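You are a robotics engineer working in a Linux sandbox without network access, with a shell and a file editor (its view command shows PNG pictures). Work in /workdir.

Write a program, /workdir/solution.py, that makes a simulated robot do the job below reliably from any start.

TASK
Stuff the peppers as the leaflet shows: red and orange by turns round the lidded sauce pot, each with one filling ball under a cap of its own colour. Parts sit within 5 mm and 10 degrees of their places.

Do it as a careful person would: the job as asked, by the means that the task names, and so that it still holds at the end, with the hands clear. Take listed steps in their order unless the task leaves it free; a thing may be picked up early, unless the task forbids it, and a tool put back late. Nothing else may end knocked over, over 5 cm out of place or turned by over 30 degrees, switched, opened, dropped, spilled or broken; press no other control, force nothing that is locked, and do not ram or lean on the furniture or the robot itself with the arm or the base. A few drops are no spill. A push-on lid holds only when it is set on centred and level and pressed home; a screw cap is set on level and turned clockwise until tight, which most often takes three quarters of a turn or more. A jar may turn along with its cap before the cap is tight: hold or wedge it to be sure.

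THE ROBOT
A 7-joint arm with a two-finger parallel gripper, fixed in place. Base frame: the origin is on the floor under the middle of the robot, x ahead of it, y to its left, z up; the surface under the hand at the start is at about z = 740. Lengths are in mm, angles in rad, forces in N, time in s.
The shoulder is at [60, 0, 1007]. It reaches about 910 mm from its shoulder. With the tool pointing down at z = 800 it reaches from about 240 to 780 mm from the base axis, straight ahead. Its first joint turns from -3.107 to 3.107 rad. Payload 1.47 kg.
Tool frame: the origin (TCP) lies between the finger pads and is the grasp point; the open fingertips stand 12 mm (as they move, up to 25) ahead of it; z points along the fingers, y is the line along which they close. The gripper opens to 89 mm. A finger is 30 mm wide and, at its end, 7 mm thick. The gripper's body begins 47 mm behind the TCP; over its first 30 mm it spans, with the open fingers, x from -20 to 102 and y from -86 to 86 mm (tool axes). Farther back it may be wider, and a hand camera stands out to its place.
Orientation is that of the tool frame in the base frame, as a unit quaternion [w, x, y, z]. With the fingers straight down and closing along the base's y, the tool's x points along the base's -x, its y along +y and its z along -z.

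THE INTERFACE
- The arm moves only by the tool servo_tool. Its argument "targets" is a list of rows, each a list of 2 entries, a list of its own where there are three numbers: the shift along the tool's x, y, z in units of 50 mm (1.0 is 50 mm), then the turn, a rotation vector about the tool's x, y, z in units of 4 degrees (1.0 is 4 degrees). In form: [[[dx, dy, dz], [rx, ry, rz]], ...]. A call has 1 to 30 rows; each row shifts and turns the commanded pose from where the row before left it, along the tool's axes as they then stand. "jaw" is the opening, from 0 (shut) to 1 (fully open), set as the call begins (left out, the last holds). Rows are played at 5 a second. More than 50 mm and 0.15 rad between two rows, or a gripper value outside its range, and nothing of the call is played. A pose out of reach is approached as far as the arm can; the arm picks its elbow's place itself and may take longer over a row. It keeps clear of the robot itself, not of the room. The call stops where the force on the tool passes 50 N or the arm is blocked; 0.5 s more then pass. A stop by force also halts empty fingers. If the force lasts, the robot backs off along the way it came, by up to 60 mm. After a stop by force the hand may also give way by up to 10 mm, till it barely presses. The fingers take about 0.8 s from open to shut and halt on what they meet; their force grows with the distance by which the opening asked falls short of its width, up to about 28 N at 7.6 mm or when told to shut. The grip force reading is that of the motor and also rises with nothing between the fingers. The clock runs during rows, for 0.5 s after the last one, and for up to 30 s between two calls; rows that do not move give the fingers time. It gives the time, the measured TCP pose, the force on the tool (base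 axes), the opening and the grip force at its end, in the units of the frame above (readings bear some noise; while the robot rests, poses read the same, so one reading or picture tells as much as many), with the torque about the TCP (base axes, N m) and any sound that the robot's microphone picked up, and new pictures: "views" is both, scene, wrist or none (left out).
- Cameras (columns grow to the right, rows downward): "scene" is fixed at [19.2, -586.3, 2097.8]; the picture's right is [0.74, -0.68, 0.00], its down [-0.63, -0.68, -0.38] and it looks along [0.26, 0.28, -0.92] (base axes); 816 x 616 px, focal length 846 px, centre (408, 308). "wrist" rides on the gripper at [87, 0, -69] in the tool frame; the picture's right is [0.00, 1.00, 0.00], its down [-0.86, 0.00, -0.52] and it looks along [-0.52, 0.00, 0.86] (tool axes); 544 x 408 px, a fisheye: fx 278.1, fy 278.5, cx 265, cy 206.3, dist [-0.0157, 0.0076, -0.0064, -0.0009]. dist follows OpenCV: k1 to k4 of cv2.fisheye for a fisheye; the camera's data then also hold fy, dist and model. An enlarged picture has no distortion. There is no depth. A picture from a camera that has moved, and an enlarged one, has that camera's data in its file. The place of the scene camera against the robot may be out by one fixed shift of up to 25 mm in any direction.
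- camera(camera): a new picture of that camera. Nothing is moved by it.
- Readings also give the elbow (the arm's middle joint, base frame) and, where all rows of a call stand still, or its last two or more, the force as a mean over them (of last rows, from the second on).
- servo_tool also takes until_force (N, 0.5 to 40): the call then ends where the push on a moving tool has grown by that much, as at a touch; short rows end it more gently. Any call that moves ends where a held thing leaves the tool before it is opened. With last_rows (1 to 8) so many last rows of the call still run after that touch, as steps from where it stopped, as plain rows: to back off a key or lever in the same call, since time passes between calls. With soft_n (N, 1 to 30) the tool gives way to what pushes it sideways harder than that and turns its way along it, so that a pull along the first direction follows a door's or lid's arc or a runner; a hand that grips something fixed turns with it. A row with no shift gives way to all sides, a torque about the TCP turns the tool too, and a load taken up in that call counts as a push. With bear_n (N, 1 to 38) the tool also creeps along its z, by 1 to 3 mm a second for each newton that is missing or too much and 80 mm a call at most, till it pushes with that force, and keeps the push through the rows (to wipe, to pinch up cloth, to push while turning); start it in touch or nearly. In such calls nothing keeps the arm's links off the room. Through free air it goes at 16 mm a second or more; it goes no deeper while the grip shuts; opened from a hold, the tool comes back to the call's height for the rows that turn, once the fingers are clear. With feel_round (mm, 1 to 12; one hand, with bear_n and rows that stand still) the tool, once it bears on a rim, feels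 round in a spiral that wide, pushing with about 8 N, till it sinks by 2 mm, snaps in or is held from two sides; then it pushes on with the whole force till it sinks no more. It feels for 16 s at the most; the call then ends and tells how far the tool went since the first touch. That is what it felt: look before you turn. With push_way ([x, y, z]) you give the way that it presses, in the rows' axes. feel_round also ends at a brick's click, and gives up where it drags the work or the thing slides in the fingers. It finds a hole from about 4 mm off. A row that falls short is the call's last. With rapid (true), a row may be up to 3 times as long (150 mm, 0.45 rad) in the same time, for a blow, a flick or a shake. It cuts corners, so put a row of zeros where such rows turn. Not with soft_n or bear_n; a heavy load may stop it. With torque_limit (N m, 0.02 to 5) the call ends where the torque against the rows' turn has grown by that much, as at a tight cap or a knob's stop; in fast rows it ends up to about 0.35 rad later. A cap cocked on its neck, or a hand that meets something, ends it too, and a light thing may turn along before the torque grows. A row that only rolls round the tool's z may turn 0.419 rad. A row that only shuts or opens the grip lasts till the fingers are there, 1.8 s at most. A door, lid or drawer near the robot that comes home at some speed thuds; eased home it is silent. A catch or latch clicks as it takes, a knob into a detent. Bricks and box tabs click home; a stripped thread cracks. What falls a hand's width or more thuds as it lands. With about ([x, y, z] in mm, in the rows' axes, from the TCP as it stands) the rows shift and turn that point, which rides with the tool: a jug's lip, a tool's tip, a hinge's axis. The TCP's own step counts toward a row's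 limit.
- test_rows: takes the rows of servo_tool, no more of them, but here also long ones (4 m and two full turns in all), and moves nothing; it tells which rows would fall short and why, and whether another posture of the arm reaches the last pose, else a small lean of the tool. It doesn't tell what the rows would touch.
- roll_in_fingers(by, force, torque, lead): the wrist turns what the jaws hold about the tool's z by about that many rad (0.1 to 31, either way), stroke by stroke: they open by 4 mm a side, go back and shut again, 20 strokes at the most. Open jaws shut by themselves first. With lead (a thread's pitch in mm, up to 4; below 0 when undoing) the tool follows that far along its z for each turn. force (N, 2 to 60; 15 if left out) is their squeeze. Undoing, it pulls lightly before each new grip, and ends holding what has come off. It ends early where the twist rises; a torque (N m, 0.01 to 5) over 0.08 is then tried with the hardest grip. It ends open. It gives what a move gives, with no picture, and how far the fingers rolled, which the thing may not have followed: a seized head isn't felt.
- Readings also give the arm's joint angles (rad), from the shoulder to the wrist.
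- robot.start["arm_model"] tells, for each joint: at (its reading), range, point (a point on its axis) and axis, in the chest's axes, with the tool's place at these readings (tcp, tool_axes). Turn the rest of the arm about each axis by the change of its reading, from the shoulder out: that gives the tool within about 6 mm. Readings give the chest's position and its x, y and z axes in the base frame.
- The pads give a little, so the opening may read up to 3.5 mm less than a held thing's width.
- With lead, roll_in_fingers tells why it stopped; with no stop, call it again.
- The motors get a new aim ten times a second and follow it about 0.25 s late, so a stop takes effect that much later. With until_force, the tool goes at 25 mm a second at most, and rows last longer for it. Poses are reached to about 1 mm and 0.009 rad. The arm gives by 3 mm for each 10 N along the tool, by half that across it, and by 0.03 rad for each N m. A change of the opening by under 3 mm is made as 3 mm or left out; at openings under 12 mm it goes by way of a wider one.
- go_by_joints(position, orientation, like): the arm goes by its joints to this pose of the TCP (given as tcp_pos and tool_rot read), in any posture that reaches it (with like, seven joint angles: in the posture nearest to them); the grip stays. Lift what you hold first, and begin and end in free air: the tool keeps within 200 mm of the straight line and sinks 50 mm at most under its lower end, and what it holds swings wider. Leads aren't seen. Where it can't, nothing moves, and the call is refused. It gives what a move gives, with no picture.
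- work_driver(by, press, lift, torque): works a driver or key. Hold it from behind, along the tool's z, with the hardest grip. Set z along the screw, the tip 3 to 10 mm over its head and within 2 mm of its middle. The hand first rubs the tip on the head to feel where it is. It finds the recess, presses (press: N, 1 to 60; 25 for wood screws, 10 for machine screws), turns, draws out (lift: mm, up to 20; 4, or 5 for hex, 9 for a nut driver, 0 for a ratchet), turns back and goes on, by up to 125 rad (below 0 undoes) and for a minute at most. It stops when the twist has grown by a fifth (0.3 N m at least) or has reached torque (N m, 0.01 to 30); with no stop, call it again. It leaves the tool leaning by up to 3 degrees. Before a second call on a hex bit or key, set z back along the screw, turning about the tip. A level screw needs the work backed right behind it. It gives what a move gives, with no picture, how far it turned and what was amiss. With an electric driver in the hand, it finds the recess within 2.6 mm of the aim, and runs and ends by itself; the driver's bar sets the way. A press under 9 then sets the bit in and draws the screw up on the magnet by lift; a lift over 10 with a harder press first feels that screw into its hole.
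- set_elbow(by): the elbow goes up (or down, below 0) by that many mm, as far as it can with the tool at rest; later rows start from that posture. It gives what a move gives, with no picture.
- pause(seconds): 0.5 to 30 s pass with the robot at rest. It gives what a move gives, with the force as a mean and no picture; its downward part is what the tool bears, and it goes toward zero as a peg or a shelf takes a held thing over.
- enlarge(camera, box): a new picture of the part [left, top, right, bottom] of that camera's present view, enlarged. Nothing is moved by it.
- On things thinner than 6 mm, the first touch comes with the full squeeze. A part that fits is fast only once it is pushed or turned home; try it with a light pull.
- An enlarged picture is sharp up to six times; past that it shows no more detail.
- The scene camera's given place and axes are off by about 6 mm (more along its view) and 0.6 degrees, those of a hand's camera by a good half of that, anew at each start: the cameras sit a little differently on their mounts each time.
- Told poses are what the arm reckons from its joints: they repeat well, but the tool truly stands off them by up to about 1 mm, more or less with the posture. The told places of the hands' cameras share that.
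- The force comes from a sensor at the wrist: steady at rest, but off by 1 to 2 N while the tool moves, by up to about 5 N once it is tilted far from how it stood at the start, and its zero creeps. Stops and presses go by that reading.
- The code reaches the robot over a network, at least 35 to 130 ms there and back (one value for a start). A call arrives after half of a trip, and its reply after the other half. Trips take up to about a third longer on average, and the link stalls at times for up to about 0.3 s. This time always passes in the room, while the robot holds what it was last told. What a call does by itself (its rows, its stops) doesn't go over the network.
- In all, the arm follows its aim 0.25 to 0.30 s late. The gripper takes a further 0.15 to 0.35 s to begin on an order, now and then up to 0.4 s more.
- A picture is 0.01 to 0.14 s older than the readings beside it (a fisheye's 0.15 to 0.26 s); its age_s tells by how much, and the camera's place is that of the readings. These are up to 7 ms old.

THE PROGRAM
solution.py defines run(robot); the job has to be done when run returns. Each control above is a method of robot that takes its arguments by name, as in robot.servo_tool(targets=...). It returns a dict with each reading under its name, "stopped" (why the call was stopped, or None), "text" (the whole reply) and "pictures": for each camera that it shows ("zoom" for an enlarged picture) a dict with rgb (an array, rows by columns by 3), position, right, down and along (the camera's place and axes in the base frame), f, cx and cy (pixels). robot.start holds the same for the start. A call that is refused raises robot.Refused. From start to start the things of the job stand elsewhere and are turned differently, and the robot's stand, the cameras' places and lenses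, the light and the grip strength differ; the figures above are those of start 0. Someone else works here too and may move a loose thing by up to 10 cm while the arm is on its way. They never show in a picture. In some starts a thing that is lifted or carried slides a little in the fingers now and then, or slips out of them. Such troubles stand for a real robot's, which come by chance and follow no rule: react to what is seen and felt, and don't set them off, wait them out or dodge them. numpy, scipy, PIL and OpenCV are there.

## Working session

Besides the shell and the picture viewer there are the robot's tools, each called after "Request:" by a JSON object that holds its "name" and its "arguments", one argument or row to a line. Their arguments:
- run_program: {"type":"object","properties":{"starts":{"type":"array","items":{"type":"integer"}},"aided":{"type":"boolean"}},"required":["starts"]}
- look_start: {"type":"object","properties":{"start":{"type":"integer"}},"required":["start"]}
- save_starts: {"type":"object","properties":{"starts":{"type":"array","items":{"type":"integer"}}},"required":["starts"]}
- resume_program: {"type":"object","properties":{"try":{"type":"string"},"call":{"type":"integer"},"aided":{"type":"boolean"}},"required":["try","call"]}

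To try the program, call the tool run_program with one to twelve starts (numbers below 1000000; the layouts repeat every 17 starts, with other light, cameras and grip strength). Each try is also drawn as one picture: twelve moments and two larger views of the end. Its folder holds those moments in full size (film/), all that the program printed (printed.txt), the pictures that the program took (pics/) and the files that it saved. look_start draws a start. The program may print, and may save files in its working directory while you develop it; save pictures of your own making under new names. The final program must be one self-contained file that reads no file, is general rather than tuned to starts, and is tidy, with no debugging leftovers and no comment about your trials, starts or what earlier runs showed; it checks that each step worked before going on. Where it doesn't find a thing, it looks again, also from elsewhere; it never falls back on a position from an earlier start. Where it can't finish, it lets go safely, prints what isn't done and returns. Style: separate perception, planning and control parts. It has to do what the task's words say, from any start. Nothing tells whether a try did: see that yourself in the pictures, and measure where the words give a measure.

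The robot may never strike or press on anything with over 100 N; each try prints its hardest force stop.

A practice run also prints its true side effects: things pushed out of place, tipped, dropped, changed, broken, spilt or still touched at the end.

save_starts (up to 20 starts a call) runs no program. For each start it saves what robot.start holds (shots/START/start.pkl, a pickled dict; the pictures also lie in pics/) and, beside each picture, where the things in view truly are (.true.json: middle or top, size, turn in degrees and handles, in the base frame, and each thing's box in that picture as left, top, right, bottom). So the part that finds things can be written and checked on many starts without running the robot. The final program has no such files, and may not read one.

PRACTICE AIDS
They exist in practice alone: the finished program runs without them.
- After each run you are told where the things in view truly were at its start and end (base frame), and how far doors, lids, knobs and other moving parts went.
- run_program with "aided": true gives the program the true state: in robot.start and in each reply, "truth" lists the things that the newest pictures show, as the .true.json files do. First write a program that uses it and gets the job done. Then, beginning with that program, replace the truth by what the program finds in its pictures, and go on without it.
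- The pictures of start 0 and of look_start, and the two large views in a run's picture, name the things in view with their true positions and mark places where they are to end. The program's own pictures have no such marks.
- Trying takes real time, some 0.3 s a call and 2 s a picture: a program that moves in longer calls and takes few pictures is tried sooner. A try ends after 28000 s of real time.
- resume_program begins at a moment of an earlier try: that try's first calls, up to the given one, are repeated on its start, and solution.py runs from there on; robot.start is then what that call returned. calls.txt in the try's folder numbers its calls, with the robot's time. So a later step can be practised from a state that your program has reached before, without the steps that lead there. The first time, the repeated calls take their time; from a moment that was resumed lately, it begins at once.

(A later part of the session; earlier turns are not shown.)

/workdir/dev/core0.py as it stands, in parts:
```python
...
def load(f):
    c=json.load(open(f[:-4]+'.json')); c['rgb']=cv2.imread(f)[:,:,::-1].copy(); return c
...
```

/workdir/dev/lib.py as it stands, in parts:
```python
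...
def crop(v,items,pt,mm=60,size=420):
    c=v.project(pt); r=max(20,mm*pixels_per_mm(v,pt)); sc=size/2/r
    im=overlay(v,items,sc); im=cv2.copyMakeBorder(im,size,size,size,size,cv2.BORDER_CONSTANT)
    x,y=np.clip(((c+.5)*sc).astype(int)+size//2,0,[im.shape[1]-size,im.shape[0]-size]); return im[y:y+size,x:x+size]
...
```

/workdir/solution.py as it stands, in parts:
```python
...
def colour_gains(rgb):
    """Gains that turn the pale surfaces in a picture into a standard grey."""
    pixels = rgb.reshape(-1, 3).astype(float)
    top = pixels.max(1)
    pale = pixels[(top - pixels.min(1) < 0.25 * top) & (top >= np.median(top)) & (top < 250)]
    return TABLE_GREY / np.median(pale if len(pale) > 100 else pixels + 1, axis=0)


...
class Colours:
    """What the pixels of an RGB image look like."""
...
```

Request:
{"name": "run_program", "arguments": {
  "starts": [2001,3417,5230,7788,12345,23456,40404,65537,123457,314159,555001,987654],
  "aided": false
}}

```text
start 2001: the program ran to its end; ended at 714 s after 228 calls; force stops 0; side effects: none; picture: runs/021_start2001/film.png
truly, at the start (base frame, mm): pepper roaster middle [464.0, -66.0, 758.0], turned -89.0 degrees; red hollow pepper middle [325.0, 313.0, 777.0], turned -86.0 degrees; red pepper cap middle [490.0, 241.0, 767.0], turned -86.0 degrees; filling ball middle [374.0, -355.0, 765.0], turned -79.0 degrees; orange hollow pepper middle [331.0, 231.0, 777.0], turned -49.0 degrees; orange pepper cap middle [485.0, 323.0, 767.0], turned -33.0 degrees; filling ball middle [388.0, -432.0, 765.0], turned -18.0 degrees; red hollow pepper middle [336.0, 149.0, 777.0], turned -12.0 degrees; red pepper cap middle [565.0, 328.0, 767.0], turned 20.0 degrees; filling ball middle [403.0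, -509.0, 765.0], turned 43.0 degrees; orange hollow pepper middle [410.0, 236.0, 777.0], turned 25.0 degrees; orange pepper cap middle [495.0, 159.0, 767.0], turned 73.0 degrees; filling ball middle [448.0, -341.0, 765.0], turned 104.0 degrees; red hollow pepper middle [405.0, 318.0, 777.0], turned 62.0 degrees; red pepper cap middle [575.0, 164.0, 767.0], turned 126.0 degrees; filling ball middle [462.0, -418.0, 765.0], turned 165.0 degrees
truly, at the end (base frame, mm): pepper roaster middle [464.0, -66.0, 758.0], turned -89.0 degrees; red hollow pepper middle [393.0, -26.0, 778.0], turned -177.0 degrees; red pepper cap middle [535.0, -24.0, 827.0], turned -89.0 degrees; orange hollow pepper middle [394.0, -108.0, 778.0], turned -89.0 degrees; orange pepper cap middle [393.0, -109.0, 827.0], turned -88.0 degrees; red hollow pepper middle [465.0, -148.0, 778.0], turned -90.0 degrees; red pepper cap middle [395.0, -25.0, 827.0], turned 3.0 degrees; orange hollow pepper middle [463.0, 15.0, 778.0], turned -89.0 degrees; orange pepper cap middle [535.0, -106.0, 827.0], turned 1.0 degrees; red hollow pepper middle [534.0, -23.0, 778.0], turned 92.0 degrees; red pepper cap middle [466.0, -149.0, 827.0], turned 91.0 degrees; orange hollow pepper middle [535.0, -105.0, 778.0], turned 2.0 degrees; orange pepper cap middle [463.0, 17.0, 827.0], turned 179.0 degrees; sauce pot lid middle [465.0, -67.0, 812.0], turned -48.0 degrees; pepper leaflet middle [752.0, -61.0, 873.0], turned -88.0 degrees; grey pepper tray middle [450.0, 238.0, 746.0], turned -86.0 degrees
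Done: the pot is lidded and the six peppers are stuffed and capped.

start 3417: the program ran to its end; ended at 721 s after 239 calls; force stops 0; side effects: none; picture: runs/021_start3417/film.png
truly, at the start (base frame, mm): pepper roaster middle [440.0, -166.0, 758.0], turned -90.0 degrees; red hollow pepper middle [275.0, 213.0, 777.0], turned -86.0 degrees; red pepper cap middle [440.0, 141.0, 767.0], turned -86.0 degrees; filling ball middle [315.0, -407.0, 765.0], turned -86.0 degrees; orange hollow pepper middle [281.0, 131.0, 777.0], turned -49.0 degrees; orange pepper cap middle [435.0, 223.0, 767.0], turned -33.0 degrees; filling ball middle [321.0, -485.0, 765.0], turned -25.0 degrees; red hollow pepper middle [286.0, 49.0, 777.0], turned -12.0 degrees; red pepper cap middle [515.0, 228.0, 767.0], turned 20.0 degrees; filling ball middle [326.0, -563.0, 765.0], turned 36.0 degrees; orange hollow pepper middle [360.0, 136.0, 777.0], turned 25.0 degrees; orange pepper cap middle [445.0, 59.0, 767.0], turned 73.0 degrees; filling ball middle [390.0, -402.0, 765.0], turned 97.0 degrees; red hollow pepper middle [355.0, 218.0, 777.0], turned 62.0 degrees; red pepper cap middle [525.0, 64.0, 767.0], turned 126.0 degrees; filling ball middle [395.0, -479.0, 765.0], turned 158.0 degrees
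truly, at the end (base frame, mm): pepper roaster middle [440.0, -166.0, 758.0], turned -90.0 degrees; red hollow pepper middle [370.0, -124.0, 778.0], turned -179.0 degrees; red pepper cap middle [510.0, -126.0, 827.0], turned -92.0 degrees; orange hollow pepper middle [370.0, -208.0, 778.0], turned -92.0 degrees; orange pepper cap middle [371.0, -209.0, 827.0], turned -92.0 degrees; red hollow pepper middle [441.0, -249.0, 778.0], turned -90.0 degrees; red pepper cap middle [369.0, -125.0, 827.0], turned 2.0 degrees; orange hollow pepper middle [440.0, -85.0, 778.0], turned 1.0 degrees; orange pepper cap middle [512.0, -208.0, 827.0], turned 1.0 degrees; red hollow pepper middle [510.0, -126.0, 778.0], turned 91.0 degrees; red pepper cap middle [441.0, -251.0, 827.0], turned 91.0 degrees; orange hollow pepper middle [510.0, -208.0, 778.0], turned 0.0 degrees; orange pepper cap middle [439.0, -86.0, 827.0], turned 179.0 degrees; sauce pot middle [439.0, -166.0, 773.0], turned -61.0 degrees; sauce pot lid middle [439.0, -165.0, 812.0], turned -57.0 degrees; pepper leaflet middle [702.0, -154.0, 873.0], turned -89.0 degrees
orange pepper in place 2: it doesn't sit true
Done: the pot is lidded and the six peppers are stuffed and capped.

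start 5230: the program ran to its end; ended at 717 s after 229 calls; force stops 0; side effects: none; picture: runs/021_start5230/film.png
truly, at the start (base frame, mm): pepper roaster middle [489.0, -15.0, 758.0], turned -86.0 degrees; red hollow pepper middle [310.0, 399.0, 777.0], turned -83.0 degrees; red pepper cap middle [478.0, 336.0, 767.0], turned -83.0 degrees; filling ball middle [368.0, -333.0, 765.0], turned -71.0 degrees; orange hollow pepper middle [319.0, 317.0, 777.0], turned -46.0 degrees; orange pepper cap middle [468.0, 418.0, 767.0], turned -30.0 degrees; filling ball middle [394.0, -406.0, 765.0], turned -10.0 degrees; red hollow pepper middle [329.0, 236.0, 777.0], turned -9.0 degrees; red pepper cap middle [548.0, 427.0, 767.0], turned 23.0 degrees; filling ball middle [420.0, -480.0, 765.0], turned 51.0 degrees; orange hollow pepper middle [399.0, 327.0, 777.0], turned 28.0 degrees; orange pepper cap middle [488.0, 255.0, 767.0], turned 76.0 degrees; filling ball middle [439.0, -308.0, 765.0], turned 112.0 degrees; red hollow pepper middle [389.0, 408.0, 777.0], turned 65.0 degrees; red pepper cap middle [567.0, 264.0, 767.0], turned 129.0 degrees; filling ball middle [465.0, -381.0, 765.0], turned 173.0 degrees
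truly, at the end (base frame, mm): pepper roaster middle [489.0, -15.0, 758.0], turned -86.0 degrees; red hollow pepper middle [416.0, 21.0, 778.0], turned -175.0 degrees; red pepper cap middle [555.0, 30.0, 827.0], turned -86.0 degrees; orange hollow pepper middle [421.0, -60.0, 778.0], turned -87.0 degrees; orange pepper cap middle [421.0, -60.0, 827.0], turned -86.0 degrees; red hollow pepper middle [495.0, -97.0, 778.0], turned -87.0 degrees; red pepper cap middle [417.0, 22.0, 827.0], turned 3.0 degrees; orange hollow pepper middle [484.0, 67.0, 778.0], turned -87.0 degrees; orange pepper cap middle [562.0, -51.0, 827.0], turned 5.0 degrees; red hollow pepper middle [556.0, 29.0, 778.0], turned 96.0 degrees; red pepper cap middle [494.0, -99.0, 827.0], turned 95.0 degrees; orange hollow pepper middle [563.0, -51.0, 778.0], turned 4.0 degrees; orange pepper cap middle [484.0, 69.0, 827.0], turned -178.0 degrees; sauce pot middle [489.0, -15.0, 773.0], turned -37.0 degrees; sauce pot lid middle [488.0, -15.0, 812.0], turned -43.0 degrees; pepper leaflet middle [750.0, -16.0, 873.0], turned -89.0 degrees
Done: the pot is lidded and the six peppers are stuffed and capped.

start 7788: the program ran to its end; ended at 671 s after 223 calls; force stops 0; side effects: none; picture: runs/021_start7788/film.png
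truly, at the start (base frame, mm): pepper roaster middle [411.0, 318.0, 758.0], turned -39.0 degrees; red hollow pepper middle [19.0, 486.0, 777.0], turned -38.0 degrees; red pepper cap middle [181.0, 563.0, 767.0], turned -38.0 degrees; filling ball middle [556.0, 87.0, 765.0], turned -48.0 degrees; orange hollow pepper middle [84.0, 436.0, 777.0], turned -1.0 degrees; orange pepper cap middle [116.0, 613.0, 767.0], turned 15.0 degrees; filling ball middle [609.0, 30.0, 765.0], turned 13.0 degrees; red hollow pepper middle [149.0, 386.0, 777.0], turned 36.0 degrees; red pepper cap middle [165.0, 676.0, 767.0], turned 68.0 degrees; filling ball middle [661.0, -28.0, 765.0], turned 74.0 degrees; orange hollow pepper middle [133.0, 500.0, 777.0], turned 73.0 degrees; orange pepper cap middle [246.0, 513.0, 767.0], turned 121.0 degrees; filling ball middle [612.0, 138.0, 765.0], turned 135.0 degrees; red hollow pepper middle [68.0, 550.0, 777.0], turned 110.0 degrees; red pepper cap middle [295.0, 577.0, 767.0], turned 174.0 degrees; filling ball middle [664.0, 80.0, 765.0], turned -164.0 degrees
truly, at the end (base frame, mm): pepper roaster middle [411.0, 318.0, 758.0], turned -39.0 degrees; red hollow pepper middle [335.0, 288.0, 778.0], turned -128.0 degrees; red pepper cap middle [424.0, 400.0, 827.0], turned -38.0 degrees; orange hollow pepper middle [398.0, 236.0, 778.0], turned -39.0 degrees; orange pepper cap middle [398.0, 237.0, 827.0], turned -39.0 degrees; red hollow pepper middle [475.0, 266.0, 778.0], turned -40.0 degrees; red pepper cap middle [336.0, 287.0, 827.0], turned 52.0 degrees; orange hollow pepper middle [348.0, 369.0, 778.0], turned 52.0 degrees; orange pepper cap middle [487.0, 347.0, 827.0], turned 51.0 degrees; red hollow pepper middle [424.0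, 399.0, 778.0], turned 145.0 degrees; red pepper cap middle [475.0, 265.0, 827.0], turned 142.0 degrees; orange hollow pepper middle [487.0, 347.0, 778.0], turned 53.0 degrees; orange pepper cap middle [347.0, 367.0, 827.0], turned -128.0 degrees; sauce pot middle [412.0, 318.0, 773.0], turned -24.0 degrees; sauce pot lid middle [412.0, 317.0, 812.0], turned -8.0 degrees; pepper leaflet middle [593.0, 526.0, 873.0], turned -45.0 degrees
Done: the pot is lidded and the six peppers are stuffed and capped.

start 12345: the program ran to its end; ended at 739 s after 251 calls; force stops 0; side effects: none; picture: runs/021_start12345/film.png
truly, at the start (base frame, mm): pepper roaster middle [450.0, 352.0, 758.0], turned -45.0 degrees; red hollow pepper middle [82.0, 508.0, 777.0], turned -40.0 degrees; red pepper cap middle [248.0, 578.0, 767.0], turned -40.0 degrees; filling ball middle [579.0, 89.0, 765.0], turned -40.0 degrees; orange hollow pepper middle [145.0, 455.0, 777.0], turned -3.0 degrees; orange pepper cap middle [185.0, 631.0, 767.0], turned 13.0 degrees; filling ball middle [638.0, 39.0, 765.0], turned 21.0 degrees; red hollow pepper middle [208.0, 403.0, 777.0], turned 34.0 degrees; red pepper cap middle [236.0, 692.0, 767.0], turned 66.0 degrees; filling ball middle [698.0, -11.0, 765.0], turned 82.0 degrees; orange hollow pepper middle [196.0, 517.0, 777.0], turned 71.0 degrees; orange pepper cap middle [311.0, 525.0, 767.0], turned 119.0 degrees; filling ball middle [627.0, 147.0, 765.0], turned 143.0 degrees; red hollow pepper middle [134.0, 569.0, 777.0], turned 108.0 degrees; red pepper cap middle [362.0, 587.0, 767.0], turned 172.0 degrees; filling ball middle [687.0, 97.0, 765.0], turned -156.0 degrees
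truly, at the end (base frame, mm): pepper roaster middle [450.0, 352.0, 758.0], turned -45.0 degrees; red hollow pepper middle [372.0, 333.0, 778.0], turned -131.0 degrees; red pepper cap middle [472.0, 432.0, 827.0], turned -45.0 degrees; orange hollow pepper middle [429.0, 273.0, 778.0], turned -46.0 degrees; orange pepper cap middle [429.0, 273.0, 827.0], turned -46.0 degrees; red hollow pepper middle [508.0, 294.0, 778.0], turned -45.0 degrees; red pepper cap middle [372.0, 332.0, 827.0], turned 48.0 degrees; orange hollow pepper middle [391.0, 410.0, 778.0], turned 46.0 degrees; orange pepper cap middle [531.0, 374.0, 827.0], turned 45.0 degrees; red hollow pepper middle [473.0, 432.0, 778.0], turned 136.0 degrees; red pepper cap middle [508.0, 294.0, 827.0], turned 136.0 degrees; orange hollow pepper middle [531.0, 374.0, 778.0], turned 48.0 degrees; orange pepper cap middle [391.0, 411.0, 827.0], turned -135.0 degrees; sauce pot middle [451.0, 353.0, 773.0], turned -17.0 degrees; sauce pot lid middle [451.0, 354.0, 812.0], turned -3.0 degrees; pepper leaflet middle [637.0, 569.0, 873.0], turned -41.0 degrees
orange pepper in place 4: it doesn't sit true
orange cap in place 2: it isn't where it was a moment ago
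orange cap in place 2: it doesn't sit true
Done: the pot is lidded and the six peppers are stuffed and capped.

start 23456: the program ran to its end; ended at 731 s after 238 calls; force stops 0; side effects: none; picture: runs/021_start23456/film.png
truly, at the start (base frame, mm): pepper roaster middle [440.0, -73.0, 758.0], turned -88.0 degrees; red hollow pepper middle [325.0, 313.0, 777.0], turned -86.0 degrees; red pepper cap middle [490.0, 241.0, 767.0], turned -86.0 degrees; filling ball middle [409.0, -307.0, 765.0], turned -98.0 degrees; orange hollow pepper middle [331.0, 231.0, 777.0], turned -49.0 degrees; orange pepper cap middle [485.0, 323.0, 767.0], turned -33.0 degrees; filling ball middle [399.0, -384.0, 765.0], turned -37.0 degrees; red hollow pepper middle [336.0, 149.0, 777.0], turned -12.0 degrees; red pepper cap middle [565.0, 328.0, 767.0], turned 20.0 degrees; filling ball middle [389.0, -462.0, 765.0], turned 24.0 degrees; orange hollow pepper middle [410.0, 236.0, 777.0], turned 25.0 degrees; orange pepper cap middle [495.0, 159.0, 767.0], turned 73.0 degrees; filling ball middle [484.0, -317.0, 765.0], turned 85.0 degrees; red hollow pepper middle [405.0, 318.0, 777.0], turned 62.0 degrees; red pepper cap middle [575.0, 164.0, 767.0], turned 126.0 degrees; filling ball middle [473.0, -394.0, 765.0], turned 146.0 degrees
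truly, at the end (base frame, mm): pepper roaster middle [440.0, -73.0, 758.0], turned -88.0 degrees; red hollow pepper middle [368.0, -34.0, 778.0], turned -179.0 degrees; red pepper cap middle [510.0, -29.0, 827.0], turned -90.0 degrees; orange hollow pepper middle [369.0, -116.0, 778.0], turned -90.0 degrees; orange pepper cap middle [370.0, -117.0, 827.0], turned -89.0 degrees; red hollow pepper middle [444.0, -156.0, 778.0], turned -88.0 degrees; red pepper cap middle [366.0, -35.0, 827.0], turned 2.0 degrees; orange hollow pepper middle [438.0, 8.0, 778.0], turned -88.0 degrees; orange pepper cap middle [514.0, -111.0, 827.0], turned 4.0 degrees; red hollow pepper middle [509.0, -30.0, 778.0], turned 90.0 degrees; red pepper cap middle [445.0, -157.0, 827.0], turned 92.0 degrees; orange hollow pepper middle [511.0, -111.0, 778.0], turned 2.0 degrees; orange pepper cap middle [437.0, 9.0, 827.0], turned 180.0 degrees; sauce pot middle [441.0, -74.0, 773.0], turned -78.0 degrees; sauce pot lid middle [441.0, -73.0, 812.0], turned -67.0 degrees; grey pepper tray middle [450.0, 238.0, 746.0], turned -86.0 degrees
orange pepper in place 2: it doesn't sit true
Done: the pot is lidded and the six peppers are stuffed and capped.

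start 40404: the program ran to its end; ended at 686 s after 228 calls; force stops 0; side effects: none; picture: runs/021_start40404/film.png
truly, at the start (base frame, mm): pepper roaster middle [464.0, -66.0, 758.0], turned -89.0 degrees; red hollow pepper middle [325.0, 313.0, 777.0], turned -86.0 degrees; red pepper cap middle [490.0, 241.0, 767.0], turned -86.0 degrees; filling ball middle [374.0, -355.0, 765.0], turned -79.0 degrees; orange hollow pepper middle [331.0, 231.0, 777.0], turned -49.0 degrees; orange pepper cap middle [485.0, 323.0, 767.0], turned -33.0 degrees; filling ball middle [388.0, -432.0, 765.0], turned -18.0 degrees; red hollow pepper middle [336.0, 149.0, 777.0], turned -12.0 degrees; red pepper cap middle [565.0, 328.0, 767.0], turned 20.0 degrees; filling ball middle [403.0, -509.0, 765.0], turned 43.0 degrees; orange hollow pepper middle [410.0, 236.0, 777.0], turned 25.0 degrees; orange pepper cap middle [495.0, 159.0, 767.0], turned 73.0 degrees; filling ball middle [448.0, -341.0, 765.0], turned 104.0 degrees; red hollow pepper middle [405.0, 318.0, 777.0], turned 62.0 degrees; red pepper cap middle [575.0, 164.0, 767.0], turned 126.0 degrees; filling ball middle [462.0, -418.0, 765.0], turned 165.0 degrees
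truly, at the end (base frame, mm): pepper roaster middle [464.0, -66.0, 758.0], turned -89.0 degrees; red hollow pepper middle [393.0, -27.0, 778.0], turned -177.0 degrees; red pepper cap middle [532.0, -25.0, 827.0], turned -89.0 degrees; orange hollow pepper middle [394.0, -109.0, 778.0], turned -90.0 degrees; orange pepper cap middle [393.0, -109.0, 827.0], turned -90.0 degrees; red hollow pepper middle [466.0, -149.0, 778.0], turned -90.0 degrees; red pepper cap middle [393.0, -26.0, 827.0], turned 2.0 degrees; orange hollow pepper middle [462.0, 15.0, 778.0], turned -90.0 degrees; orange pepper cap middle [537.0, -106.0, 827.0], turned 2.0 degrees; red hollow pepper middle [533.0, -25.0, 778.0], turned 92.0 degrees; red pepper cap middle [465.0, -150.0, 827.0], turned 91.0 degrees; orange hollow pepper middle [536.0, -106.0, 778.0], turned 2.0 degrees; orange pepper cap middle [461.0, 16.0, 827.0], turned 179.0 degrees; sauce pot middle [463.0, -66.0, 773.0], turned -48.0 degrees; sauce pot lid middle [463.0, -65.0, 812.0], turned -48.0 degrees; pepper leaflet middle [752.0, -61.0, 873.0], turned -88.0 degrees
Done: the pot is lidded and the six peppers are stuffed and capped.

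start 65537: the program ran to its end; ended at 692 s after 227 calls; force stops 0; side effects: none; picture: runs/021_start65537/film.png
truly, at the start (base frame, mm): pepper roaster middle [411.0, 318.0, 758.0], turned -39.0 degrees; red hollow pepper middle [19.0, 486.0, 777.0], turned -38.0 degrees; red pepper cap middle [181.0, 563.0, 767.0], turned -38.0 degrees; filling ball middle [556.0, 87.0, 765.0], turned -48.0 degrees; orange hollow pepper middle [84.0, 436.0, 777.0], turned -1.0 degrees; orange pepper cap middle [116.0, 613.0, 767.0], turned 15.0 degrees; filling ball middle [609.0, 30.0, 765.0], turned 13.0 degrees; red hollow pepper middle [149.0, 386.0, 777.0], turned 36.0 degrees; red pepper cap middle [165.0, 676.0, 767.0], turned 68.0 degrees; filling ball middle [661.0, -28.0, 765.0], turned 74.0 degrees; orange hollow pepper middle [133.0, 500.0, 777.0], turned 73.0 degrees; orange pepper cap middle [246.0, 513.0, 767.0], turned 121.0 degrees; filling ball middle [612.0, 138.0, 765.0], turned 135.0 degrees; red hollow pepper middle [68.0, 550.0, 777.0], turned 110.0 degrees; red pepper cap middle [295.0, 577.0, 767.0], turned 174.0 degrees; filling ball middle [664.0, 80.0, 765.0], turned -164.0 degrees
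truly, at the end (base frame, mm): pepper roaster middle [411.0, 318.0, 758.0], turned -39.0 degrees; red hollow pepper middle [336.0, 289.0, 778.0], turned -131.0 degrees; red pepper cap middle [425.0, 400.0, 827.0], turned -40.0 degrees; orange hollow pepper middle [398.0, 236.0, 778.0], turned -129.0 degrees; orange pepper cap middle [400.0, 236.0, 827.0], turned -42.0 degrees; red hollow pepper middle [477.0, 267.0, 778.0], turned -40.0 degrees; red pepper cap middle [335.0, 289.0, 827.0], turned 51.0 degrees; orange hollow pepper middle [348.0, 369.0, 778.0], turned -35.0 degrees; orange pepper cap middle [486.0, 347.0, 827.0], turned 52.0 degrees; red hollow pepper middle [425.0, 399.0, 778.0], turned 142.0 degrees; red pepper cap middle [477.0, 266.0, 827.0], turned 143.0 degrees; orange hollow pepper middle [487.0, 346.0, 778.0], turned 53.0 degrees; orange pepper cap middle [348.0, 369.0, 827.0], turned -129.0 degrees; sauce pot lid middle [410.0, 318.0, 812.0], turned -7.0 degrees; pepper leaflet middle [593.0, 526.0, 873.0], turned -45.0 degrees; grey pepper tray middle [157.0, 531.0, 746.0], turned -38.0 degrees
Done: the pot is lidded and the six peppers are stuffed and capped.

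start 123457: the program ran to its end; ended at 727 s after 239 calls; force stops 0; side effects: none; picture: runs/021_start123457/film.png
truly, at the start (base frame, mm): pepper roaster middle [450.0, 352.0, 758.0], turned -45.0 degrees; red hollow pepper middle [82.0, 508.0, 777.0], turned -40.0 degrees; red pepper cap middle [248.0, 578.0, 767.0], turned -40.0 degrees; filling ball middle [579.0, 89.0, 765.0], turned -40.0 degrees; orange hollow pepper middle [145.0, 455.0, 777.0], turned -3.0 degrees; orange pepper cap middle [185.0, 631.0, 767.0], turned 13.0 degrees; filling ball middle [638.0, 39.0, 765.0], turned 21.0 degrees; red hollow pepper middle [208.0, 403.0, 777.0], turned 34.0 degrees; red pepper cap middle [236.0, 692.0, 767.0], turned 66.0 degrees; filling ball middle [698.0, -11.0, 765.0], turned 82.0 degrees; orange hollow pepper middle [196.0, 517.0, 777.0], turned 71.0 degrees; orange pepper cap middle [311.0, 525.0, 767.0], turned 119.0 degrees; filling ball middle [627.0, 147.0, 765.0], turned 143.0 degrees; red hollow pepper middle [134.0, 569.0, 777.0], turned 108.0 degrees; red pepper cap middle [362.0, 587.0, 767.0], turned 172.0 degrees; filling ball middle [687.0, 97.0, 765.0], turned -156.0 degrees
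truly, at the end (base frame, mm): pepper roaster middle [450.0, 352.0, 758.0], turned -45.0 degrees; red hollow pepper middle [372.0, 331.0, 778.0], turned -135.0 degrees; red pepper cap middle [472.0, 432.0, 827.0], turned -44.0 degrees; orange hollow pepper middle [430.0, 273.0, 778.0], turned -46.0 degrees; orange pepper cap middle [428.0, 273.0, 827.0], turned -47.0 degrees; red hollow pepper middle [509.0, 293.0, 778.0], turned -41.0 degrees; red pepper cap middle [371.0, 330.0, 827.0], turned 45.0 degrees; orange hollow pepper middle [393.0, 410.0, 778.0], turned 46.0 degrees; orange pepper cap middle [529.0, 373.0, 827.0], turned 136.0 degrees; red hollow pepper middle [472.0, 432.0, 778.0], turned 138.0 degrees; red pepper cap middle [508.0, 292.0, 827.0], turned 138.0 degrees; orange hollow pepper middle [529.0, 373.0, 778.0], turned 46.0 degrees; orange pepper cap middle [392.0, 410.0, 827.0], turned -135.0 degrees; sauce pot lid middle [452.0, 351.0, 812.0], turned -8.0 degrees; pepper leaflet middle [637.0, 569.0, 873.0], turned -41.0 degrees; grey pepper tray middle [222.0, 547.0, 746.0], turned -40.0 degrees
orange cap in place 4: it doesn't sit true
Done: the pot is lidded and the six peppers are stuffed and capped.

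start 314159: the program ran to its end; ended at 672 s after 226 calls; force stops 0; side effects: none; picture: runs/021_start314159/film.png
truly, at the start (base frame, mm): pepper roaster middle [488.0, 247.0, 758.0], turned -44.0 degrees; red hollow pepper middle [119.0, 407.0, 777.0], turned -41.0 degrees; red pepper cap middle [287.0, 472.0, 767.0], turned -41.0 degrees; filling ball middle [590.0, -13.0, 765.0], turned -37.0 degrees; orange hollow pepper middle [181.0, 352.0, 777.0], turned -4.0 degrees; orange pepper cap middle [225.0, 527.0, 767.0], turned 12.0 degrees; filling ball middle [653.0, -60.0, 765.0], turned 24.0 degrees; red hollow pepper middle [242.0, 298.0, 777.0], turned 33.0 degrees; red pepper cap middle [278.0, 587.0, 767.0], turned 65.0 degrees; filling ball middle [715.0, -107.0, 765.0], turned 85.0 degrees; orange hollow pepper middle [234.0, 412.0, 777.0], turned 70.0 degrees; orange pepper cap middle [348.0, 418.0, 767.0], turned 118.0 degrees; filling ball middle [636.0, 47.0, 765.0], turned 146.0 degrees; red hollow pepper middle [172.0, 467.0, 777.0], turned 107.0 degrees; red pepper cap middle [401.0, 478.0, 767.0], turned 171.0 degrees; filling ball middle [698.0, 0.0, 765.0], turned -153.0 degrees
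truly, at the end (base frame, mm): pepper roaster middle [488.0, 247.0, 758.0], turned -44.0 degrees; red hollow pepper middle [410.0, 224.0, 778.0], turned -134.0 degrees; red pepper cap middle [507.0, 327.0, 827.0], turned -44.0 degrees; orange hollow pepper middle [468.0, 167.0, 778.0], turned -45.0 degrees; orange pepper cap middle [466.0, 167.0, 827.0], turned -45.0 degrees; red hollow pepper middle [545.0, 190.0, 778.0], turned -44.0 degrees; red pepper cap middle [409.0, 224.0, 827.0], turned 46.0 degrees; orange hollow pepper middle [430.0, 304.0, 778.0], turned 46.0 degrees; orange pepper cap middle [565.0, 271.0, 827.0], turned 47.0 degrees; red hollow pepper middle [507.0, 327.0, 778.0], turned 138.0 degrees; red pepper cap middle [545.0, 188.0, 827.0], turned 137.0 degrees; orange hollow pepper middle [566.0, 270.0, 778.0], turned 47.0 degrees; orange pepper cap middle [429.0, 304.0, 827.0], turned -134.0 degrees; sauce pot middle [488.0, 247.0, 773.0], turned -18.0 degrees; sauce pot lid middle [489.0, 247.0, 812.0], turned -9.0 degrees; pepper leaflet middle [641.0, 478.0, 873.0], turned -46.0 degrees
Done: the pot is lidded and the six peppers are stuffed and capped.

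start 555001: the program ran to its end; ended at 709 s after 231 calls; force stops 0; side effects: none; picture: runs/021_start555001/film.png
truly, at the start (base frame, mm): pepper roaster middle [411.0, 318.0, 758.0], turned -39.0 degrees; red hollow pepper middle [19.0, 486.0, 777.0], turned -38.0 degrees; red pepper cap middle [181.0, 563.0, 767.0], turned -38.0 degrees; filling ball middle [556.0, 87.0, 765.0], turned -48.0 degrees; orange hollow pepper middle [84.0, 436.0, 777.0], turned -1.0 degrees; orange pepper cap middle [116.0, 613.0, 767.0], turned 15.0 degrees; filling ball middle [609.0, 30.0, 765.0], turned 13.0 degrees; red hollow pepper middle [149.0, 386.0, 777.0], turned 36.0 degrees; red pepper cap middle [165.0, 676.0, 767.0], turned 68.0 degrees; filling ball middle [661.0, -28.0, 765.0], turned 74.0 degrees; orange hollow pepper middle [133.0, 500.0, 777.0], turned 73.0 degrees; orange pepper cap middle [246.0, 513.0, 767.0], turned 121.0 degrees; filling ball middle [612.0, 138.0, 765.0], turned 135.0 degrees; red hollow pepper middle [68.0, 550.0, 777.0], turned 110.0 degrees; red pepper cap middle [295.0, 577.0, 767.0], turned 174.0 degrees; filling ball middle [664.0, 80.0, 765.0], turned -164.0 degrees
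truly, at the end (base frame, mm): pepper roaster middle [411.0, 318.0, 758.0], turned -39.0 degrees; red hollow pepper middle [333.0, 289.0, 778.0], turned -128.0 degrees; red pepper cap middle [424.0, 400.0, 827.0], turned -40.0 degrees; orange hollow pepper middle [398.0, 237.0, 778.0], turned -37.0 degrees; orange pepper cap middle [398.0, 237.0, 827.0], turned -40.0 degrees; red hollow pepper middle [476.0, 267.0, 778.0], turned -39.0 degrees; red pepper cap middle [333.0, 288.0, 827.0], turned 52.0 degrees; orange hollow pepper middle [348.0, 371.0, 778.0], turned -40.0 degrees; orange pepper cap middle [486.0, 349.0, 827.0], turned 50.0 degrees; red hollow pepper middle [425.0, 400.0, 778.0], turned 142.0 degrees; red pepper cap middle [476.0, 267.0, 827.0], turned 143.0 degrees; orange hollow pepper middle [487.0, 348.0, 778.0], turned 52.0 degrees; orange pepper cap middle [348.0, 372.0, 827.0], turned -131.0 degrees; sauce pot middle [412.0, 318.0, 773.0], turned -21.0 degrees; sauce pot lid middle [412.0, 319.0, 812.0], turned -20.0 degrees; pepper leaflet middle [593.0, 526.0, 873.0], turned -45.0 degrees
sauce pot in the middle: it slipped out of the fingers
Done: the pot is lidded and the six peppers are stuffed and capped.

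start 987654: the program ran to its end; ended at 681 s after 227 calls; force stops 0; side effects: none; picture: runs/021_start987654/film.png
truly, at the start (base frame, mm): pepper roaster middle [490.0, -19.0, 758.0], turned -86.0 degrees; red hollow pepper middle [325.0, 363.0, 777.0], turned -86.0 degrees; red pepper cap middle [490.0, 291.0, 767.0], turned -86.0 degrees; filling ball middle [363.0, -289.0, 765.0], turned -78.0 degrees; orange hollow pepper middle [331.0, 281.0, 777.0], turned -49.0 degrees; orange pepper cap middle [485.0, 373.0, 767.0], turned -33.0 degrees; filling ball middle [379.0, -365.0, 765.0], turned -17.0 degrees; red hollow pepper middle [336.0, 199.0, 777.0], turned -12.0 degrees; red pepper cap middle [565.0, 378.0, 767.0], turned 20.0 degrees; filling ball middle [395.0, -442.0, 765.0], turned 44.0 degrees; orange hollow pepper middle [410.0, 286.0, 777.0], turned 25.0 degrees; orange pepper cap middle [495.0, 209.0, 767.0], turned 73.0 degrees; filling ball middle [437.0, -274.0, 765.0], turned 105.0 degrees; red hollow pepper middle [405.0, 368.0, 777.0], turned 62.0 degrees; red pepper cap middle [575.0, 214.0, 767.0], turned 126.0 degrees; filling ball middle [453.0, -350.0, 765.0], turned 166.0 degrees
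truly, at the end (base frame, mm): pepper roaster middle [490.0, -19.0, 758.0], turned -86.0 degrees; red hollow pepper middle [416.0, 17.0, 778.0], turned -175.0 degrees; red pepper cap middle [557.0, 28.0, 827.0], turned -82.0 degrees; orange hollow pepper middle [423.0, -65.0, 778.0], turned -87.0 degrees; orange pepper cap middle [423.0, -66.0, 827.0], turned -85.0 degrees; red hollow pepper middle [497.0, -101.0, 778.0], turned -85.0 degrees; red pepper cap middle [416.0, 16.0, 827.0], turned 6.0 degrees; orange hollow pepper middle [484.0, 63.0, 778.0], turned 4.0 degrees; orange pepper cap middle [563.0, -54.0, 827.0], turned 4.0 degrees; red hollow pepper middle [558.0, 27.0, 778.0], turned 95.0 degrees; red pepper cap middle [497.0, -101.0, 827.0], turned 96.0 degrees; orange hollow pepper middle [563.0, -55.0, 778.0], turned 3.0 degrees; orange pepper cap middle [485.0, 64.0, 827.0], turned -176.0 degrees; sauce pot middle [490.0, -19.0, 773.0], turned -56.0 degrees; sauce pot lid middle [489.0, -19.0, 812.0], turned -48.0 degrees; pepper leaflet middle [753.0, 2.0, 873.0], turned -86.0 degrees
Done: the pot is lidded and the six peppers are stuffed and capped.
```

```bash
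cd /workdir && python - <<'E'
s=open('dev/m020.py').read()
a=s.index('D={');b=s.index('}\nfor')
D='''D={
2001:((464,-66,-89),"R393,-26,-177 O394,-108,-89 R465,-148,-90 O463,15,-89 R534,-23,92 O535,-105,2","R535,-24,-89 O393,-109,-88 R395,-25,3 O535,-106,1 R466,-149,91 O463,17,179",(465,-67)),
3417:((440,-166,-90),"R370,-124,-179 O370,-208,-92 R441,-249,-90 O440,-85,1 R510,-126,91 O510,-208,0","R510,-126,-92 O371,-209,-92 R369,-125,2 O512,-208,1 R441,-251,91 O439,-86,179",(439,-165)),
5230:((489,-15,-86),"R416,21,-175 O421,-60,-87 R495,-97,-87 O484,67,-87 R556,29,96 O563,-51,4","R555,30,-86 O421,-60,-86 R417,22,3 O562,-51,5 R494,-99,95 O484,69,-178",(488,-15)),
7788:((411,318,-39),"R335,288,-128 O398,236,-39 R475,266,-40 O348,369,52 R424,399,145 O487,347,53","R424,400,-38 O398,237,-39 R336,287,52 O487,347,51 R475,265,142 O347,367,-128",(412,317)),
12345:((450,352,-45),"R372,333,-131 O429,273,-46 R508,294,-45 O391,410,46 R473,432,136 O531,374,48","R472,432,-45 O429,273,-46 R372,332,48 O531,374,45 R508,294,136 O391,411,-135",(451,354)),
23456:((440,-73,-88),"R368,-34,-179 O369,-116,-90 R444,-156,-88 O438,8,-88 R509,-30,90 O511,-111,2","R510,-29,-90 O370,-117,-89 R366,-35,2 O514,-111,4 R445,-157,92 O437,9,180",(441,-73)),
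40404:((464,-66,-89),"R393,-27,-177 O394,-109,-90 R466,-149,-90 O462,15,-90 R533,-25,92 O536,-106,2","R532,-25,-89 O393,-109,-90 R393,-26,2 O537,-106,2 R465,-150,91 O461,16,179",(463,-65)),
65537:((411,318,-39),"R336,289,-131 O398,236,-129 R477,267,-40 O348,369,-35 R425,399,142 O487,346,53","R425,400,-40 O400,236,-42 R335,289,51 O486,347,52 R477,266,143 O348,369,-129",(410,318)),
123457:((450,352,-45),"R372,331,-135 O430,273,-46 R509,293,-41 O393,410,46 R472,432,138 O529,373,46","R472,432,-44 O428,273,-47 R371,330,45 O529,373,136 R508,292,138 O392,410,-135",(452,351)),
314159:((488,247,-44),"R410,224,-134 O468,167,-45 R545,190,-44 O430,304,46 R507,327,138 O566,270,47","R507,327,-44 O466,167,-45 R409,224,46 O565,271,47 R545,188,137 O429,304,-134",(489,247)),
555001:((411,318,-39),"R333,289,-128 O398,237,-37 R476,267,-39 O348,371,-40 R425,400,142 O487,348,52","R424,400,-40 O398,237,-40 R333,288,52 O486,349,50 R476,267,143 O348,372,-131",(412,319)),
987654:((490,-19,-86),"R416,17,-175 O423,-65,-87 R497,-101,-85 O484,63,4 R558,27,95 O563,-55,3","R557,28,-82 O423,-66,-85 R416,16,6 O563,-54,4 R497,-101,96 O485,64,-176",(489,-19)),
'''
exec(s[:a]+D+s[b:])
E
cat runs/021_start555001/pics/$(ls runs/021_start555001/pics | grep json | sed -n 20p); echo
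python - <<'E'
# picture of each run with the six open peppers filled: last look from above the roaster before the first cap is fetched
import glob,json,numpy as np,cv2,os,re
import sys; sys.path.insert(0,'/workdir')
import solution as S
runs=sorted(glob.glob('/workdir/runs/02[01]_start*'))
tiles=[]
for d in runs:
    fs=sorted(glob.glob(d+'/pics/*_wrist.png'))
    P=[np.array(json.load(open(f[:-4]+'.json'))['position']) for f in fs]
    end=P[-1]
    best=None
    for f,p in zip(fs,P):
        if np.hypot(*(p-end)[:2])<130 and abs(p[2]-1005)<15:
            im=cv2.imread(f); rgb=im[...,::-1].astype(float); g=S.colour_gains(rgb); c=S.Colours(cv2.GaussianBlur(rgb*g,(0,0),1.2))
            green=c.green[20:290,100:440].sum()
            if green<250: best=(f,im)
    t=best[1][0:300,110:430].copy(); cv2.putText(t,d.split('start')[1],(3,14),0,0.5,(0,255,255),1); tiles.append(cv2.resize(t,(256,240),interpolation=cv2.INTER_AREA))
cv2.imwrite('/tmp/balls.png',np.vstack([np.hstack(tiles[i:i+6]) for i in range(0,24,6)]))
from PIL import Image
W=Image.new('RGB',(320*4,300*3))
for i,d in enumerate(sorted(glob.glob('/workdir/runs/021_start*'))): W.paste(Image.open(d+'/film.png').crop((800,600,1120,900)),(i%4*320,i//4*300))
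W.save('/tmp/ends021.png')
E
```

```text
2001 pep 1.2mm 2deg slots=6 colours=True | cap 2.6mm 2deg slots=6 colours=True | lid 1.4
3417 pep 2.0mm 2deg slots=6 colours=True | cap 3.8mm 2deg slots=6 colours=True | lid 1.4
5230 pep 1.5mm 2deg slots=6 colours=True | cap 3.0mm 2deg slots=6 colours=True | lid 1.0
7788 pep 1.7mm 4deg slots=6 colours=True | cap 2.3mm 1deg slots=6 colours=True | lid 1.4
12345 pep 2.6mm 4deg slots=6 colours=True | cap 2.6mm 3deg slots=6 colours=True | lid 2.2
23456 pep 2.1mm 2deg slots=6 colours=True | cap 3.5mm 2deg slots=6 colours=True | lid 1.0
40404 pep 1.8mm 2deg slots=6 colours=True | cap 2.7mm 2deg slots=6 colours=True | lid 1.4
65537 pep 2.8mm 4deg slots=6 colours=True | cap 2.9mm 3deg slots=6 colours=True | lid 1.0
123457 pep 2.1mm 4deg slots=6 colours=True | cap 2.6mm 3deg slots=6 colours=True | lid 2.2
314159 pep 1.6mm 2deg slots=6 colours=True | cap 2.9mm 1deg slots=6 colours=True | lid 1.0
555001 pep 2.1mm 2deg slots=6 colours=True | cap 2.8mm 2deg slots=6 colours=True | lid 1.4
987654 pep 1.6mm 1deg slots=6 colours=True | cap 2.0mm 4deg slots=6 colours=True | lid 1.0
{"position": [712.3, 199.3, 1009.9], "right": [0.2905, -0.9569, 0.0038], "down": [-0.9392, -0.2844, 0.1924], "along": [-0.183, -0.0595, -0.9813], "f": 278.1, "cx": 265.0, "cy": 206.3, "fy": 278.5, "dist": [-0.0157, 0.0076, -0.0064, -0.0009], "model": "fisheye", "age_s": 0.227}
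```

View /tmp/balls.png

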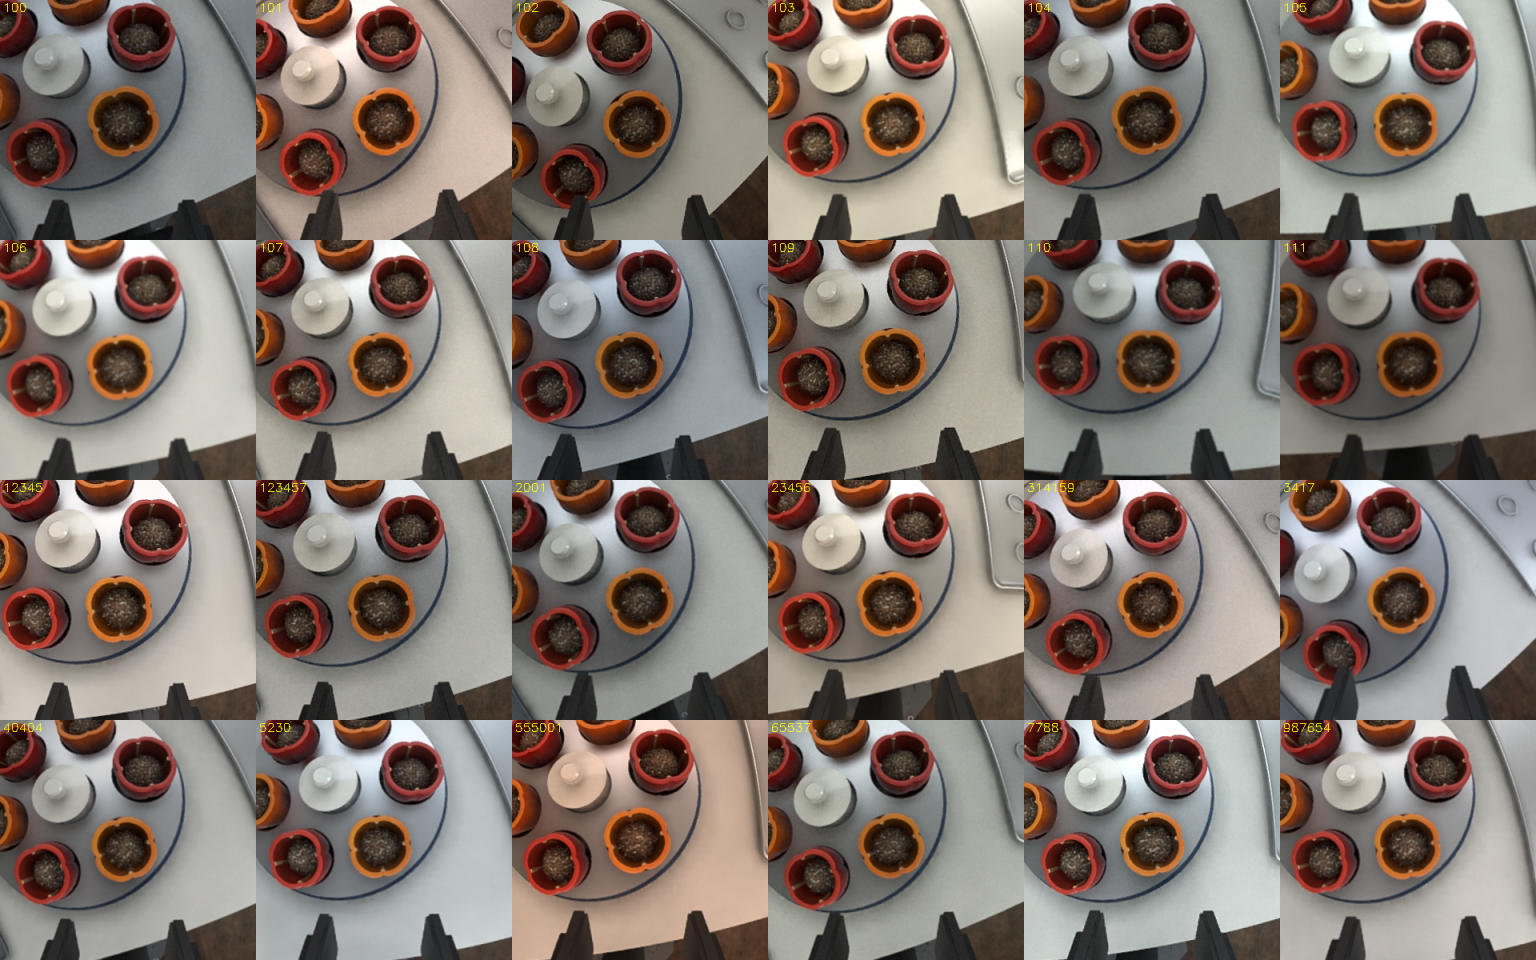

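View /tmp/ends021.png

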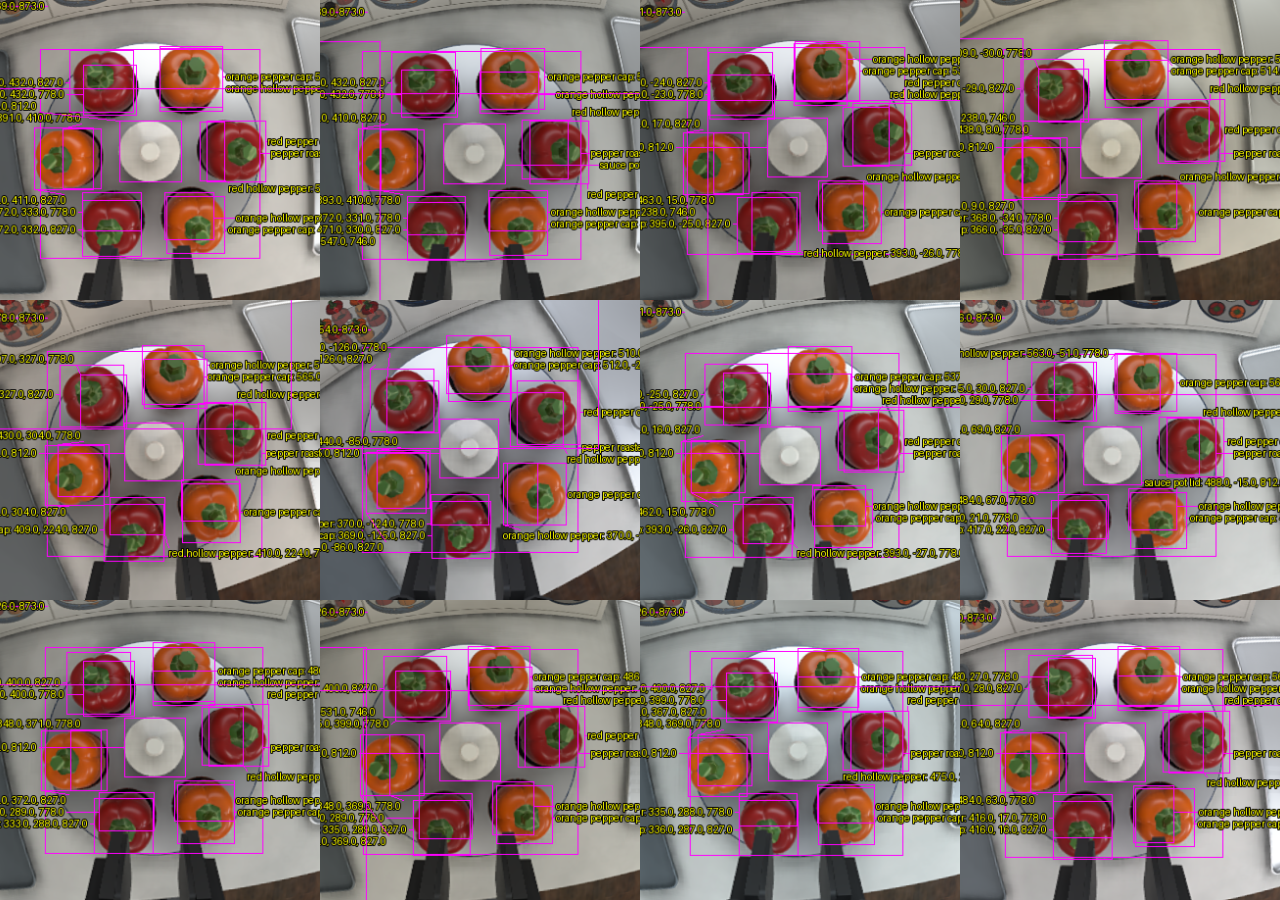

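```bash
cd /workdir && python - <<'E'
import glob,json,numpy as np,cv2,sys
sys.path.insert(0,'/workdir')
import solution as S
runs=sorted(glob.glob('/workdir/runs/02[01]_start*'))
cols=[]
for d in runs:
    fs=sorted(glob.glob(d+'/pics/*_wrist.png'))
    J=[json.load(open(f[:-4]+'.json')) for f in fs]
    P=[np.array(j['position']) for j in J]; end=P[-1]
    ok=[]
    for f,p,j in zip(fs,P,J):
        if np.hypot(*(p-end)[:2])<130 and abs(p[2]-1005)<15:
            im=cv2.imread(f); rgb=im[...,::-1].astype(float); g=S.colour_gains(rgb); c=S.Colours(cv2.GaussianBlur(rgb*g,(0,0),1.2))
            if c.green[20:290,100:440].sum()<250: ok.append(im)
    cols.append(np.vstack([cv2.resize(im[100:205,213:318],(64,64),interpolation=cv2.INTER_AREA) for im in ok[-6:]]))
cv2.imwrite('/tmp/balls6.png',np.hstack(cols))

# events: a look from above, a close look, then a look from above again without a grip in between
rows=[]
for d in ['020_start104','020_start105','020_start111','021_start12345']:
    fs=sorted(glob.glob(f'/workdir/runs/{d}/pics/*_wrist.png'))
    P=[np.array(json.load(open(f[:-4]+'.json'))['position']) for f in fs]; end=P[-1]
    hi=[abs(p[2]-1009)<12 and np.hypot(*(p-end)[:2])>150 for p in P]
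    for i in range(15,len(fs)-3):
        if hi[i] and not hi[i+1] and hi[i+2]:
            print(d,fs[i][-13:],[np.round(p) for p in P[i:i+4]])
            rows.append(np.hstack([cv2.resize(cv2.imread(f),(380,285),interpolation=cv2.INTER_AREA) for f in fs[i:i+4]]))
cv2.imwrite('/tmp/moved.png',np.vstack(rows))
fs=sorted(glob.glob('/workdir/runs/021_start555001/pics/*_wrist.png'))
ims=[cv2.putText(cv2.resize(cv2.imread(f),(380,285),interpolation=cv2.INTER_AREA),f[-13:-10],(3,14),0,0.5,(0,255,255),1) for f in fs[12:20]]
cv2.imwrite('/tmp/slip.png',np.vstack([np.hstack(ims[:4]),np.hstack(ims[4:])]))
E
```

```text
020_start104 213_wrist.png [array([ 246.,  512., 1010.]), array([232., 596., 905.]), array([ 245.,  512., 1010.]), array([ 173.,  451., 1010.])]
020_start105 210_wrist.png [array([ 314.,  527., 1010.]), array([389., 564., 905.]), array([ 313.,  526., 1011.]), array([ 257.,  496., 1010.])]
020_start111 096_wrist.png [array([ 415.,  337., 1009.]), array([468., 402., 923.]), array([ 414.,  336., 1010.]), array([ 426.,  251., 1011.])]
021_start12345 223_wrist.png [array([ 314.,  530., 1010.]), array([390., 567., 906.]), array([ 313.,  529., 1010.]), array([ 258.,  481., 1010.])]
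```

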